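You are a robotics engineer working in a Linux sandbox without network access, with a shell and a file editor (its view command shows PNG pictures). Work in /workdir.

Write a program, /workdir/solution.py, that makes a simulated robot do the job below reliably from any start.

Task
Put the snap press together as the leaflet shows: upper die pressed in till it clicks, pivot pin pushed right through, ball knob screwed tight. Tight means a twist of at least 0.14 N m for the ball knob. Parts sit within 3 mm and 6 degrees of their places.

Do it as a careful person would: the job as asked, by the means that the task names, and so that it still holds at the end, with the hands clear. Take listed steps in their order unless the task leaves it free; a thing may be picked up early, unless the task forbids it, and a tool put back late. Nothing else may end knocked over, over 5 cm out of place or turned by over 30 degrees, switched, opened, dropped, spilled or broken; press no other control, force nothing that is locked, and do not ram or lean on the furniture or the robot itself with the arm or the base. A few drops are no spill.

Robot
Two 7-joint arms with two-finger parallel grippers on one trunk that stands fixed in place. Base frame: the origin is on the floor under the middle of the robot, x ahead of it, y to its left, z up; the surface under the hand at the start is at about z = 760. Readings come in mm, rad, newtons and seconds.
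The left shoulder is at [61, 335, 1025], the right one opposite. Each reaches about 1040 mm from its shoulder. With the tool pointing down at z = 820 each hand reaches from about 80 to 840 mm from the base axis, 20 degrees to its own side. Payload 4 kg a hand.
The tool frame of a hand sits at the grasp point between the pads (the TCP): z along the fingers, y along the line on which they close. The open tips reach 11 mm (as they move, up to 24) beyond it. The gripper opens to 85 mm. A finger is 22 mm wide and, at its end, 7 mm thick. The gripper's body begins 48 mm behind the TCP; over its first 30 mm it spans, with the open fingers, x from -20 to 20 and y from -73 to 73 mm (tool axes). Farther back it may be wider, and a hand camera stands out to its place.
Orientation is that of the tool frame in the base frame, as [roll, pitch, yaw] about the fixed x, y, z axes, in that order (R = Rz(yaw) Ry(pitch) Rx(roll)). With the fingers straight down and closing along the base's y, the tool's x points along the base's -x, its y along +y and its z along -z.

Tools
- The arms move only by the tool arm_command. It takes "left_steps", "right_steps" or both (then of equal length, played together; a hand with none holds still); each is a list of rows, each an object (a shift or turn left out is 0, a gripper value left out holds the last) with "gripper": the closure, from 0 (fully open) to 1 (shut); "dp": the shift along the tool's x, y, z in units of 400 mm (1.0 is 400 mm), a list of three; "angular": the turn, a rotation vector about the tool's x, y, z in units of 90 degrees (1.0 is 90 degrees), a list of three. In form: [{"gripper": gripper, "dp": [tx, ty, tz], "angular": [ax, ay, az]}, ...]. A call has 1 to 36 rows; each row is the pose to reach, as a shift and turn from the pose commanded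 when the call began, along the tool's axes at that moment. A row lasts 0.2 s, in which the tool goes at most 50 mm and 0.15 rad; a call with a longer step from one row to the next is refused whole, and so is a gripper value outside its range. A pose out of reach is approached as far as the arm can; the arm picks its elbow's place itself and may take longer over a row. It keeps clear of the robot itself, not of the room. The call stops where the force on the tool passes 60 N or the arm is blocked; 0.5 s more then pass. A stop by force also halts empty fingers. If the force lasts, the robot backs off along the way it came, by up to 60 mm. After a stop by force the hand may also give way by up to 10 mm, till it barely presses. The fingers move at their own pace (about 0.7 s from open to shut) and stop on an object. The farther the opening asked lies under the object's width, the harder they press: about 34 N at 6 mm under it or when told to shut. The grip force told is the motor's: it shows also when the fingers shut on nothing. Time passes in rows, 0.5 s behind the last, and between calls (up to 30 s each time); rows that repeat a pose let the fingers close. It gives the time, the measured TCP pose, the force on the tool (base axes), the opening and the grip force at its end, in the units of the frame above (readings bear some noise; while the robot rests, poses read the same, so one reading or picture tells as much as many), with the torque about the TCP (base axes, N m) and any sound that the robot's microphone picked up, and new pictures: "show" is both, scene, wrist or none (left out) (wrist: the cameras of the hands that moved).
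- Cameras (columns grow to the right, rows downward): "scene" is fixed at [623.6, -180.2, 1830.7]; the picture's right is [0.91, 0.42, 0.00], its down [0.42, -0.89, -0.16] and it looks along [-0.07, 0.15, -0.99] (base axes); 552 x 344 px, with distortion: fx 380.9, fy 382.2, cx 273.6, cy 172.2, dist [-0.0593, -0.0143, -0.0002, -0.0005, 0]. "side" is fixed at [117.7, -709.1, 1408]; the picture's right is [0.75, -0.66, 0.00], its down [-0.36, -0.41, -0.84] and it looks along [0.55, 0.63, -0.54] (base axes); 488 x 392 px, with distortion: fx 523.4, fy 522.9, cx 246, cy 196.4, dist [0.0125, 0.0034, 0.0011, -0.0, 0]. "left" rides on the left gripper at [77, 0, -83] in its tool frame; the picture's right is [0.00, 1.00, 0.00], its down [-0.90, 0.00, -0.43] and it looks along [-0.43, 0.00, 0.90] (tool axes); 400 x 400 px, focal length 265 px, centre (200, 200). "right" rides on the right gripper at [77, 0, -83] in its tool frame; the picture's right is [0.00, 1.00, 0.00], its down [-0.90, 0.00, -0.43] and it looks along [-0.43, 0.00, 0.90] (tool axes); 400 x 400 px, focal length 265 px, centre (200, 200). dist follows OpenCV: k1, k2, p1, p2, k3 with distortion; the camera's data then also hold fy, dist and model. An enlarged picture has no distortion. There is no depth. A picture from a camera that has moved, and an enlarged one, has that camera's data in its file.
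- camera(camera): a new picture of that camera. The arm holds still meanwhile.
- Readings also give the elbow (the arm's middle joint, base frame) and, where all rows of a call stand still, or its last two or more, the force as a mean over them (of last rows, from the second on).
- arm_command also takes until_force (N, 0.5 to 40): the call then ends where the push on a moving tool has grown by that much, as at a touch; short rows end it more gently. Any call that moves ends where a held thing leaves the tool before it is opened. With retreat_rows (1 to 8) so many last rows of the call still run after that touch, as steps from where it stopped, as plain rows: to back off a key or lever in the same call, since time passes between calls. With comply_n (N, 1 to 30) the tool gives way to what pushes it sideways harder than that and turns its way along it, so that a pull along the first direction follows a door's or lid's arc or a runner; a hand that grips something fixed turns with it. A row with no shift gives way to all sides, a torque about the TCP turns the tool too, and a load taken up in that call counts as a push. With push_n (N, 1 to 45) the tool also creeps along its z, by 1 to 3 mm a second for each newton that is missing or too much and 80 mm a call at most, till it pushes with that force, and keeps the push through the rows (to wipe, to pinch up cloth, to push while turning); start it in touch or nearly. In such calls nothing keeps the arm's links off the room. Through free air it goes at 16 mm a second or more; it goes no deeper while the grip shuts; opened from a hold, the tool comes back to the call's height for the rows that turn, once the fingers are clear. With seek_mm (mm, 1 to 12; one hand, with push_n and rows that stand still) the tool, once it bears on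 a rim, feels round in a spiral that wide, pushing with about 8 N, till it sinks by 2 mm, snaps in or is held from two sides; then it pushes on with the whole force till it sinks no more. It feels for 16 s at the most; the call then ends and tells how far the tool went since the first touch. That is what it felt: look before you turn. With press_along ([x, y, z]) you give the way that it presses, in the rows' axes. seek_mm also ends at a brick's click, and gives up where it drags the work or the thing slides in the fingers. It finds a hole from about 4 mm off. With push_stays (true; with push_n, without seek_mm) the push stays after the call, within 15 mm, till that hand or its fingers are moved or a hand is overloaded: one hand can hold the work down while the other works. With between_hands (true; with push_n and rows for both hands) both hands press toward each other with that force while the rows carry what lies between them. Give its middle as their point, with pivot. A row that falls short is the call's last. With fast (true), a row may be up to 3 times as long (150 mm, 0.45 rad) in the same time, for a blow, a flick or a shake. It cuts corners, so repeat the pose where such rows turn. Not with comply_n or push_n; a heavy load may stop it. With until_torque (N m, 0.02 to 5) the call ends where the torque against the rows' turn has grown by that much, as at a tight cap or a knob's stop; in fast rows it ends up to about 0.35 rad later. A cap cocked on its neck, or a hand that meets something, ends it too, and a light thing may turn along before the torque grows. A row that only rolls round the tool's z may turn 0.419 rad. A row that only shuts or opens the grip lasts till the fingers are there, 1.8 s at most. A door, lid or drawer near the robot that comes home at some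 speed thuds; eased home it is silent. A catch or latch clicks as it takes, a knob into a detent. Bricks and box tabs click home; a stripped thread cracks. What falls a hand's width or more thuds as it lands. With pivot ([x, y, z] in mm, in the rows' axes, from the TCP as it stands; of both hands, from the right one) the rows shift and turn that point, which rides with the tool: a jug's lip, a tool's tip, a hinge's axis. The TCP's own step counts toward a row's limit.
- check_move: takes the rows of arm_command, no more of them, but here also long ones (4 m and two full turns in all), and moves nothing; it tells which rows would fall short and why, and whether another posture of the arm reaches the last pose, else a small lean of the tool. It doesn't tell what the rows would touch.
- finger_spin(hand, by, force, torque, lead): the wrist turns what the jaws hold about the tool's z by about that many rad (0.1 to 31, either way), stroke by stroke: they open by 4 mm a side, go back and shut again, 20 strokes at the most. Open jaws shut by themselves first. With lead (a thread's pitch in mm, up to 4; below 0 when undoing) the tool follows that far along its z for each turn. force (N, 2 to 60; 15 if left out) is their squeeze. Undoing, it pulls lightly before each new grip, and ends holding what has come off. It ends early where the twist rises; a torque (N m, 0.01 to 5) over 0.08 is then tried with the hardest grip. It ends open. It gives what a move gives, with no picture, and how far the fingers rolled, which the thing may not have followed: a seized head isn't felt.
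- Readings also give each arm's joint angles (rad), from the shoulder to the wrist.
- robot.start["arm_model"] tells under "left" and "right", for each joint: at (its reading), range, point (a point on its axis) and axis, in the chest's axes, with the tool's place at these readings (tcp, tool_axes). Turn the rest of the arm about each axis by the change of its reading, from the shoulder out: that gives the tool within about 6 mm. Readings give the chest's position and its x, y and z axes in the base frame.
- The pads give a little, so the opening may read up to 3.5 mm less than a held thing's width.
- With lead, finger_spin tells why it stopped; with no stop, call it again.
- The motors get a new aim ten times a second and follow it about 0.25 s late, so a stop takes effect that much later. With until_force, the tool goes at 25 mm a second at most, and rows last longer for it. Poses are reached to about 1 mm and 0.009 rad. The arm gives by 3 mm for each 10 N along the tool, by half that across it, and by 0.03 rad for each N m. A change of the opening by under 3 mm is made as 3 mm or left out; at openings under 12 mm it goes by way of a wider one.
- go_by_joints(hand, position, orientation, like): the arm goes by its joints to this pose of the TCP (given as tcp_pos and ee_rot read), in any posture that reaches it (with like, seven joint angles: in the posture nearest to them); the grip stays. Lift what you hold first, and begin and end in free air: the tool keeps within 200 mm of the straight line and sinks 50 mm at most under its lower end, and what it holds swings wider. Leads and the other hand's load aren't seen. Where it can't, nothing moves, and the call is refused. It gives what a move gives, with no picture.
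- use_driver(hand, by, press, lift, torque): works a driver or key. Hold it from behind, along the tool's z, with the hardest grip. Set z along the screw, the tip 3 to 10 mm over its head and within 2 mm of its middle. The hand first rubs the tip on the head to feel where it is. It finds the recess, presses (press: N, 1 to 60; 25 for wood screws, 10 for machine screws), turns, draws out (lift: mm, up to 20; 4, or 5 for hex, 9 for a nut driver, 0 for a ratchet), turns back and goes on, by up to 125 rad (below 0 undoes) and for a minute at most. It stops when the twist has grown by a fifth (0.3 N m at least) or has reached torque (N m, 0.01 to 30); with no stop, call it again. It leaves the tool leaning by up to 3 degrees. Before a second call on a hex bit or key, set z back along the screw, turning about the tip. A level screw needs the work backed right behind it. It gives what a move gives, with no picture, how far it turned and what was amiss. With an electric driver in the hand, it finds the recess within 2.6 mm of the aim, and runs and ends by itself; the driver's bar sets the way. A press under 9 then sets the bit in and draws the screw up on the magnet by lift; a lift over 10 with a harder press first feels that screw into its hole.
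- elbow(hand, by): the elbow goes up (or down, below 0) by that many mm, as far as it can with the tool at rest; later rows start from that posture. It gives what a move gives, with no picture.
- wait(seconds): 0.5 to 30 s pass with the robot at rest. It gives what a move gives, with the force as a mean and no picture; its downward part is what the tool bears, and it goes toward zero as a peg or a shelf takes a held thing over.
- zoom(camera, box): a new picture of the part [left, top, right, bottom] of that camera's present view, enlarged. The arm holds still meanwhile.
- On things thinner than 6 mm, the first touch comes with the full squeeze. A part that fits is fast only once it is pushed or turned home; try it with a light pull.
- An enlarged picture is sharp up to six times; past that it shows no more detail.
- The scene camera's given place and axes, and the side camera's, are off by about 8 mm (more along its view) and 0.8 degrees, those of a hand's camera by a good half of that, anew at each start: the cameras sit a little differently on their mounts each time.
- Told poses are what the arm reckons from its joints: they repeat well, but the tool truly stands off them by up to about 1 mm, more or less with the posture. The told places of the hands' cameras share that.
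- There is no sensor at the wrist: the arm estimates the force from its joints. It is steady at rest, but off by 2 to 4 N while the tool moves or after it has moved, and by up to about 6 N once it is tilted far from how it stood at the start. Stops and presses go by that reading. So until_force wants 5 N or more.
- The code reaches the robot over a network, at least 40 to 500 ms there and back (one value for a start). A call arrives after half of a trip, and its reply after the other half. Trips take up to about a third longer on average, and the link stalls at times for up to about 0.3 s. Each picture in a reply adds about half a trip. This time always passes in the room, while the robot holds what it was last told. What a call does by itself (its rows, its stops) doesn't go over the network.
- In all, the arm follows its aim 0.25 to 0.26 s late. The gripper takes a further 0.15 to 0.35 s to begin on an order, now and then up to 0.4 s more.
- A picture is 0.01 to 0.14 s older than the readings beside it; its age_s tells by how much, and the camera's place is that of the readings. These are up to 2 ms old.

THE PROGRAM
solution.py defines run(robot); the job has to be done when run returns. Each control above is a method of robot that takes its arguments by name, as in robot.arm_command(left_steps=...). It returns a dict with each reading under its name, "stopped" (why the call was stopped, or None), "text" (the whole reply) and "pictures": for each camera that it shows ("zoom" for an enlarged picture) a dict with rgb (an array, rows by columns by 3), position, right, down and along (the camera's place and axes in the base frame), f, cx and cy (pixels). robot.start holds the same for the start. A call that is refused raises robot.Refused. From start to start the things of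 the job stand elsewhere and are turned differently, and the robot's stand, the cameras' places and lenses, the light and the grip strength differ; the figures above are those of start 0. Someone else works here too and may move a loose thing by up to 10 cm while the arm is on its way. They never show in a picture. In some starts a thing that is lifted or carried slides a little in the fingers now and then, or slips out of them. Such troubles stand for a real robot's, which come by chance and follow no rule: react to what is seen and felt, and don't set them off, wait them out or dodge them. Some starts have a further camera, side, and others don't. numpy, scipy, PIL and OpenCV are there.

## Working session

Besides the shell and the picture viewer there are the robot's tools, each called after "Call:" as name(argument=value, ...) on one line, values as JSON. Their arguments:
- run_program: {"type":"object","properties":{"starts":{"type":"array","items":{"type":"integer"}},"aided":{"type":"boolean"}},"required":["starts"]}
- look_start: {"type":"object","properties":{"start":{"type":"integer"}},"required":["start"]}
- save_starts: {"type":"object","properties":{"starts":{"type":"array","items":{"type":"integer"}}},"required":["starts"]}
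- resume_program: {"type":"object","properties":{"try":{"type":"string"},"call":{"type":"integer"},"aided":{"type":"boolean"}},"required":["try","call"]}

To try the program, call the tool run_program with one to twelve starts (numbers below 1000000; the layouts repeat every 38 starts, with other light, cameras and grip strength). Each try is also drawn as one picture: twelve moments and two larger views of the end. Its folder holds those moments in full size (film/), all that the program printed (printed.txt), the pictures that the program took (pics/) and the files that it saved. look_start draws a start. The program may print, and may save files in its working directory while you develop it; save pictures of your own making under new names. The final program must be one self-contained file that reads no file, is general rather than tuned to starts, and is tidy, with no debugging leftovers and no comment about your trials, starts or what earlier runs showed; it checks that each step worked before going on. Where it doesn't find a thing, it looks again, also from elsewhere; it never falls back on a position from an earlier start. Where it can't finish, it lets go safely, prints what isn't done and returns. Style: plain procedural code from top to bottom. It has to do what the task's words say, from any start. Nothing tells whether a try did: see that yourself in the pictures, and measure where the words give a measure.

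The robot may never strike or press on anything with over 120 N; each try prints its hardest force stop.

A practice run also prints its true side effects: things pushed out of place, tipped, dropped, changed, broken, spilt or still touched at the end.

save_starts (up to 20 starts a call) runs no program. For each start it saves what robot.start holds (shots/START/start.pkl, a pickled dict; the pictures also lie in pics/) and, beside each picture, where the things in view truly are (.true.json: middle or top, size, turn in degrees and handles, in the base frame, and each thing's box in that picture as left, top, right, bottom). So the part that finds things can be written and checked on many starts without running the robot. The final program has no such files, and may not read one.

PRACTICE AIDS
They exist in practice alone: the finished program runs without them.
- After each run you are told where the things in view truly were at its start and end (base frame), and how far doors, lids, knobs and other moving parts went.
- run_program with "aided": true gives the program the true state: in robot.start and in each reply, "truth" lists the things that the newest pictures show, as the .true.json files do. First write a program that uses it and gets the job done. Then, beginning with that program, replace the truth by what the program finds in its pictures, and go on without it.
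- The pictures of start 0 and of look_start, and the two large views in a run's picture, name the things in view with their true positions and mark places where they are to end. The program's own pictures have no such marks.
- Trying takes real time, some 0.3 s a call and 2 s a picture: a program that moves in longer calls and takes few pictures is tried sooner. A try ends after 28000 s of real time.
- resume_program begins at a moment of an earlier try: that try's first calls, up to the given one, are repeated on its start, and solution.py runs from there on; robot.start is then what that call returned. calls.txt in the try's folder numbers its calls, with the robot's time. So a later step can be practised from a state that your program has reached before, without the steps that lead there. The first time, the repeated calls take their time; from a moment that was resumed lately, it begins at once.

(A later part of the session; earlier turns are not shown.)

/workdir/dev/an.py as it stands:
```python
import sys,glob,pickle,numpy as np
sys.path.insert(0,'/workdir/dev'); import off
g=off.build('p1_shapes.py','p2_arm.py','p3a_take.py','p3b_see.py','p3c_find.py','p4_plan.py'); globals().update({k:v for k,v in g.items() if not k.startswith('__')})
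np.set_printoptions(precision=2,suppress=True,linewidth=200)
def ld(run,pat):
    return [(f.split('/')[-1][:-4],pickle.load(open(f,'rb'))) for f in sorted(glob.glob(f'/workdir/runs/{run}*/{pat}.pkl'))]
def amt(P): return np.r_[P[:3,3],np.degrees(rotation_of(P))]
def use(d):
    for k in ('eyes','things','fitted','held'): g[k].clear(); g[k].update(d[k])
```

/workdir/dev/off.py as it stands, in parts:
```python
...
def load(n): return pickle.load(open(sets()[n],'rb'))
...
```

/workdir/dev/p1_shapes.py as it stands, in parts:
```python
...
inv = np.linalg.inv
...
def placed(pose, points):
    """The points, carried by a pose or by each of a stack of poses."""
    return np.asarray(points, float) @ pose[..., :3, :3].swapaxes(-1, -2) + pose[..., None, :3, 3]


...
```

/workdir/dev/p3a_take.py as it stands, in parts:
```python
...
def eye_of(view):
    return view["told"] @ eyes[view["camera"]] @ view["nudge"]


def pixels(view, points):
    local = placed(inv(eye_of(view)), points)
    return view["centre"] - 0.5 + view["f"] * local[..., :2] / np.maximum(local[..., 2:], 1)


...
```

View /tmp/a.jpg

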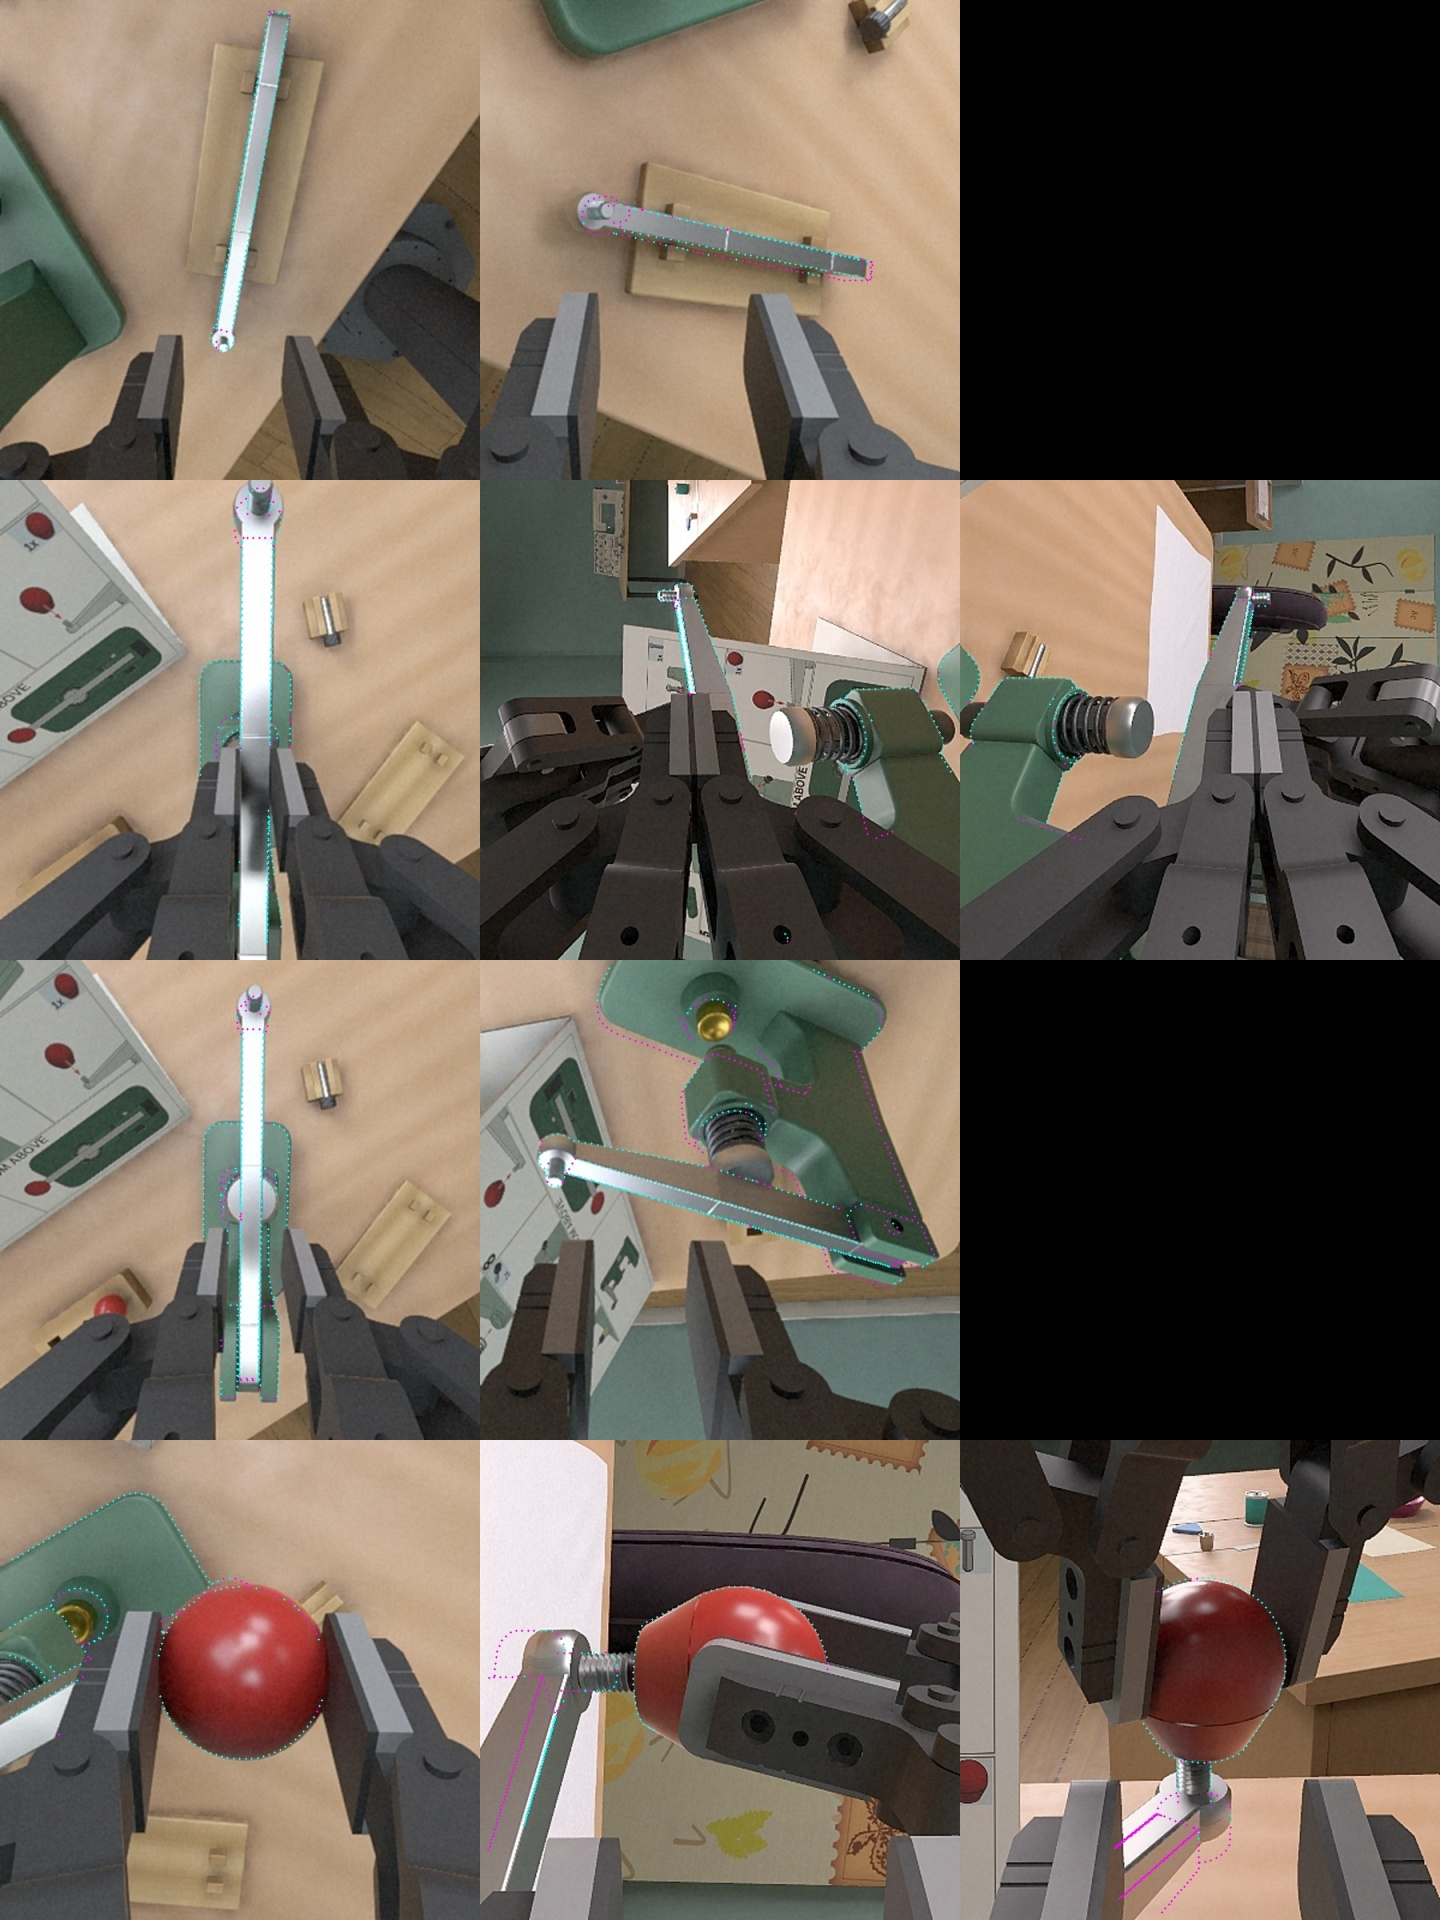

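```bash
cd /workdir; python3 - <<'E'
import glob,json
for n in range(20):
    T={}
    for f in glob.glob(f'/workdir/shots/{n}/**/*.true.json',recursive=True):
        d=json.load(open(f))
        for t in (d if isinstance(d,list) else d.get('things',[])): T[t['name']]=t
    l=T.get('press lever'); r=T.get('lever rest')
    if l: print(n,l['centre'],l['yaw'],l['tilt'],l['foot_top_z'],l.get('size'),'|',r and (r['centre'],r['yaw'],r['foot_top_z'],r.get('size')), [k for k in T if k not in ("snap press frame","lower die","return spring","square ram","press lever","pivot pin","upper die","ball knob","die rack","pin cradle","lever rest")])
E
cd dev; python3 - <<'E'
import sys; sys.path.insert(0,'/workdir/dev')
from an import *
import cv2
# rectified top and side of the lever from a held view
n,d=ld('025','v21*')[0]; use(d); P=d['poses']['lever']
xs=np.arange(-200,30,0.2); out=[]
for v,plane in ((d['views'][0],'top'),(d['views'][1],'side')):
    a=np.arange(-30,30,0.2)
    X,A=np.meshgrid(xs,a)
    s=np.sign(placed(inv(P),[eye_of(v)[:3,3]])[0][1])
    pts=np.dstack([X,A,X*0+11]) if plane=='top' else np.dstack([X,X*0+5.8*s,-A])
    px=pixels(v,placed(P,pts.reshape(-1,3))).reshape(*X.shape,2).astype(np.float32)
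    out.append(cv2.remap(v['rgb'],px,None,cv2.INTER_CUBIC))
n,d=ld('025','v22*')[0]; use(d); P=d['poses']['lever']
for v in d['views']:
    pts=np.dstack([X,A,X*0+11]); px=pixels(v,placed(P,pts.reshape(-1,3))).reshape(*X.shape,2).astype(np.float32)
    out.append(cv2.remap(v['rgb'],px,None,cv2.INTER_CUBIC))
im=np.vstack(out).copy()
for x in range(-200,30,10):
    for k in range(4): cv2.line(im,(int((x+200)*5),k*300),(int((x+200)*5),k*300+20),(255,255,0)); cv2.putText(im,str(x),(int((x+200)*5),k*300+35),0,0.35,(255,255,0))
cv2.imwrite('/tmp/a.jpg',im[...,::-1])
E
```

```text
0 [468.0, -221.0, 785.0] -88.0 0 [768.0, 802.0] [214.0, 18.0, 34.0] | ([469.0, -238.0, 768.0], -88.0, [760.0, 776.0], [150.0, 70.0, 16.0]) []
1 [618.0, -180.0, 785.0] -51.0 0 [768.0, 802.0] [214.0, 18.0, 34.0] | ([659.0, -172.0, 768.0], -40.0, [760.0, 776.0], [150.0, 70.0, 16.0]) []
2 [451.0, -32.0, 779.0] -99.0 6 [751.0, 806.0] [214.0, 18.0, 34.0] | ([448.0, -176.0, 768.0], -103.0, [760.0, 776.0], [150.0, 70.0, 16.0]) []
3 [447.0, -216.0, 785.0] 62.0 0 [768.0, 803.0] [214.0, 18.0, 34.0] | ([459.0, -217.0, 768.0], -130.0, [760.0, 776.0], [150.0, 70.0, 16.0]) []
4 [447.0, -150.0, 768.0] 62.0 90 [757.0, 778.0] [214.0, 18.0, 34.0] | ([473.0, -272.0, 768.0], -108.0, [760.0, 776.0], [150.0, 70.0, 16.0]) []
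5 [509.0, -146.0, 768.0] -88.0 90 [757.0, 778.0] [214.0, 18.0, 34.0] | ([423.0, -222.0, 768.0], -108.0, [760.0, 776.0], [150.0, 70.0, 16.0]) []
6 [483.0, 27.0, 777.0] -141.0 0 [760.0, 794.0] [214.0, 18.0, 34.0] | ([373.0, -272.0, 768.0], -108.0, [760.0, 776.0], [150.0, 70.0, 16.0]) []
7 [443.0, -251.0, 785.0] -84.0 0 [768.0, 802.0] [214.0, 18.0, 34.0] | ([445.0, -268.0, 768.0], -84.0, [760.0, 776.0], [150.0, 70.0, 16.0]) []
8 [414.0, -289.0, 777.0] 48.0 0 [760.0, 794.0] [214.0, 18.0, 34.0] | ([423.0, -172.0, 768.0], -108.0, [760.0, 776.0], [150.0, 70.0, 16.0]) []
9 [503.0, -161.0, 785.0] -93.0 0 [768.0, 802.0] [214.0, 18.0, 34.0] | ([502.0, -178.0, 768.0], -93.0, [760.0, 776.0], [150.0, 70.0, 16.0]) []
10 [444.0, -267.0, 785.0] 72.0 0 [768.0, 802.0] [214.0, 18.0, 34.0] | ([430.0, -209.0, 768.0], -108.0, [760.0, 776.0], [150.0, 70.0, 16.0]) []
12 [763.0, -239.0, 777.0] 47.0 0 [760.0, 794.0] [214.0, 18.0, 34.0] | ([598.0, -212.0, 768.0], -63.0, [760.0, 776.0], [150.0, 70.0, 16.0]) []
13 [405.0, -191.0, 768.0] 64.0 90 [757.0, 778.0] [214.0, 18.0, 34.0] | ([473.0, -222.0, 768.0], -108.0, [760.0, 776.0], [150.0, 70.0, 16.0]) []
14 [294.0, -350.0, 777.0] 80.0 0 [760.0, 794.0] [214.0, 18.0, 34.0] | ([373.0, -272.0, 768.0], -108.0, [760.0, 776.0], [150.0, 70.0, 16.0]) ['snap press leaflet']
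15 [626.0, -198.0, 785.0] 131.0 0 [768.0, 802.0] [214.0, 18.0, 34.0] | ([633.0, -239.0, 768.0], -41.0, [760.0, 776.0], [150.0, 70.0, 16.0]) ['snap press leaflet']
16 [467.0, -238.0, 785.0] 125.0 0 [768.0, 802.0] [214.0, 18.0, 34.0] | ([461.0, -220.0, 768.0], -112.0, [760.0, 776.0], [150.0, 70.0, 16.0]) []
17 [509.0, -289.0, 785.0] 90.0 0 [768.0, 802.0] [214.0, 18.0, 34.0] | ([506.0, -327.0, 768.0], -93.0, [760.0, 776.0], [150.0, 70.0, 16.0]) []
18 [329.0, -284.0, 768.0] -99.0 90 [757.0, 778.0] [214.0, 18.0, 34.0] | ([403.0, -305.0, 768.0], -106.0, [760.0, 776.0], [150.0, 70.0, 16.0]) []
19 [401.0, -302.0, 785.0] -81.0 0 [768.0, 802.0] [214.0, 18.0, 34.0] | ([404.0, -318.0, 768.0], -81.0, [760.0, 776.0], [150.0, 70.0, 16.0]) []
```

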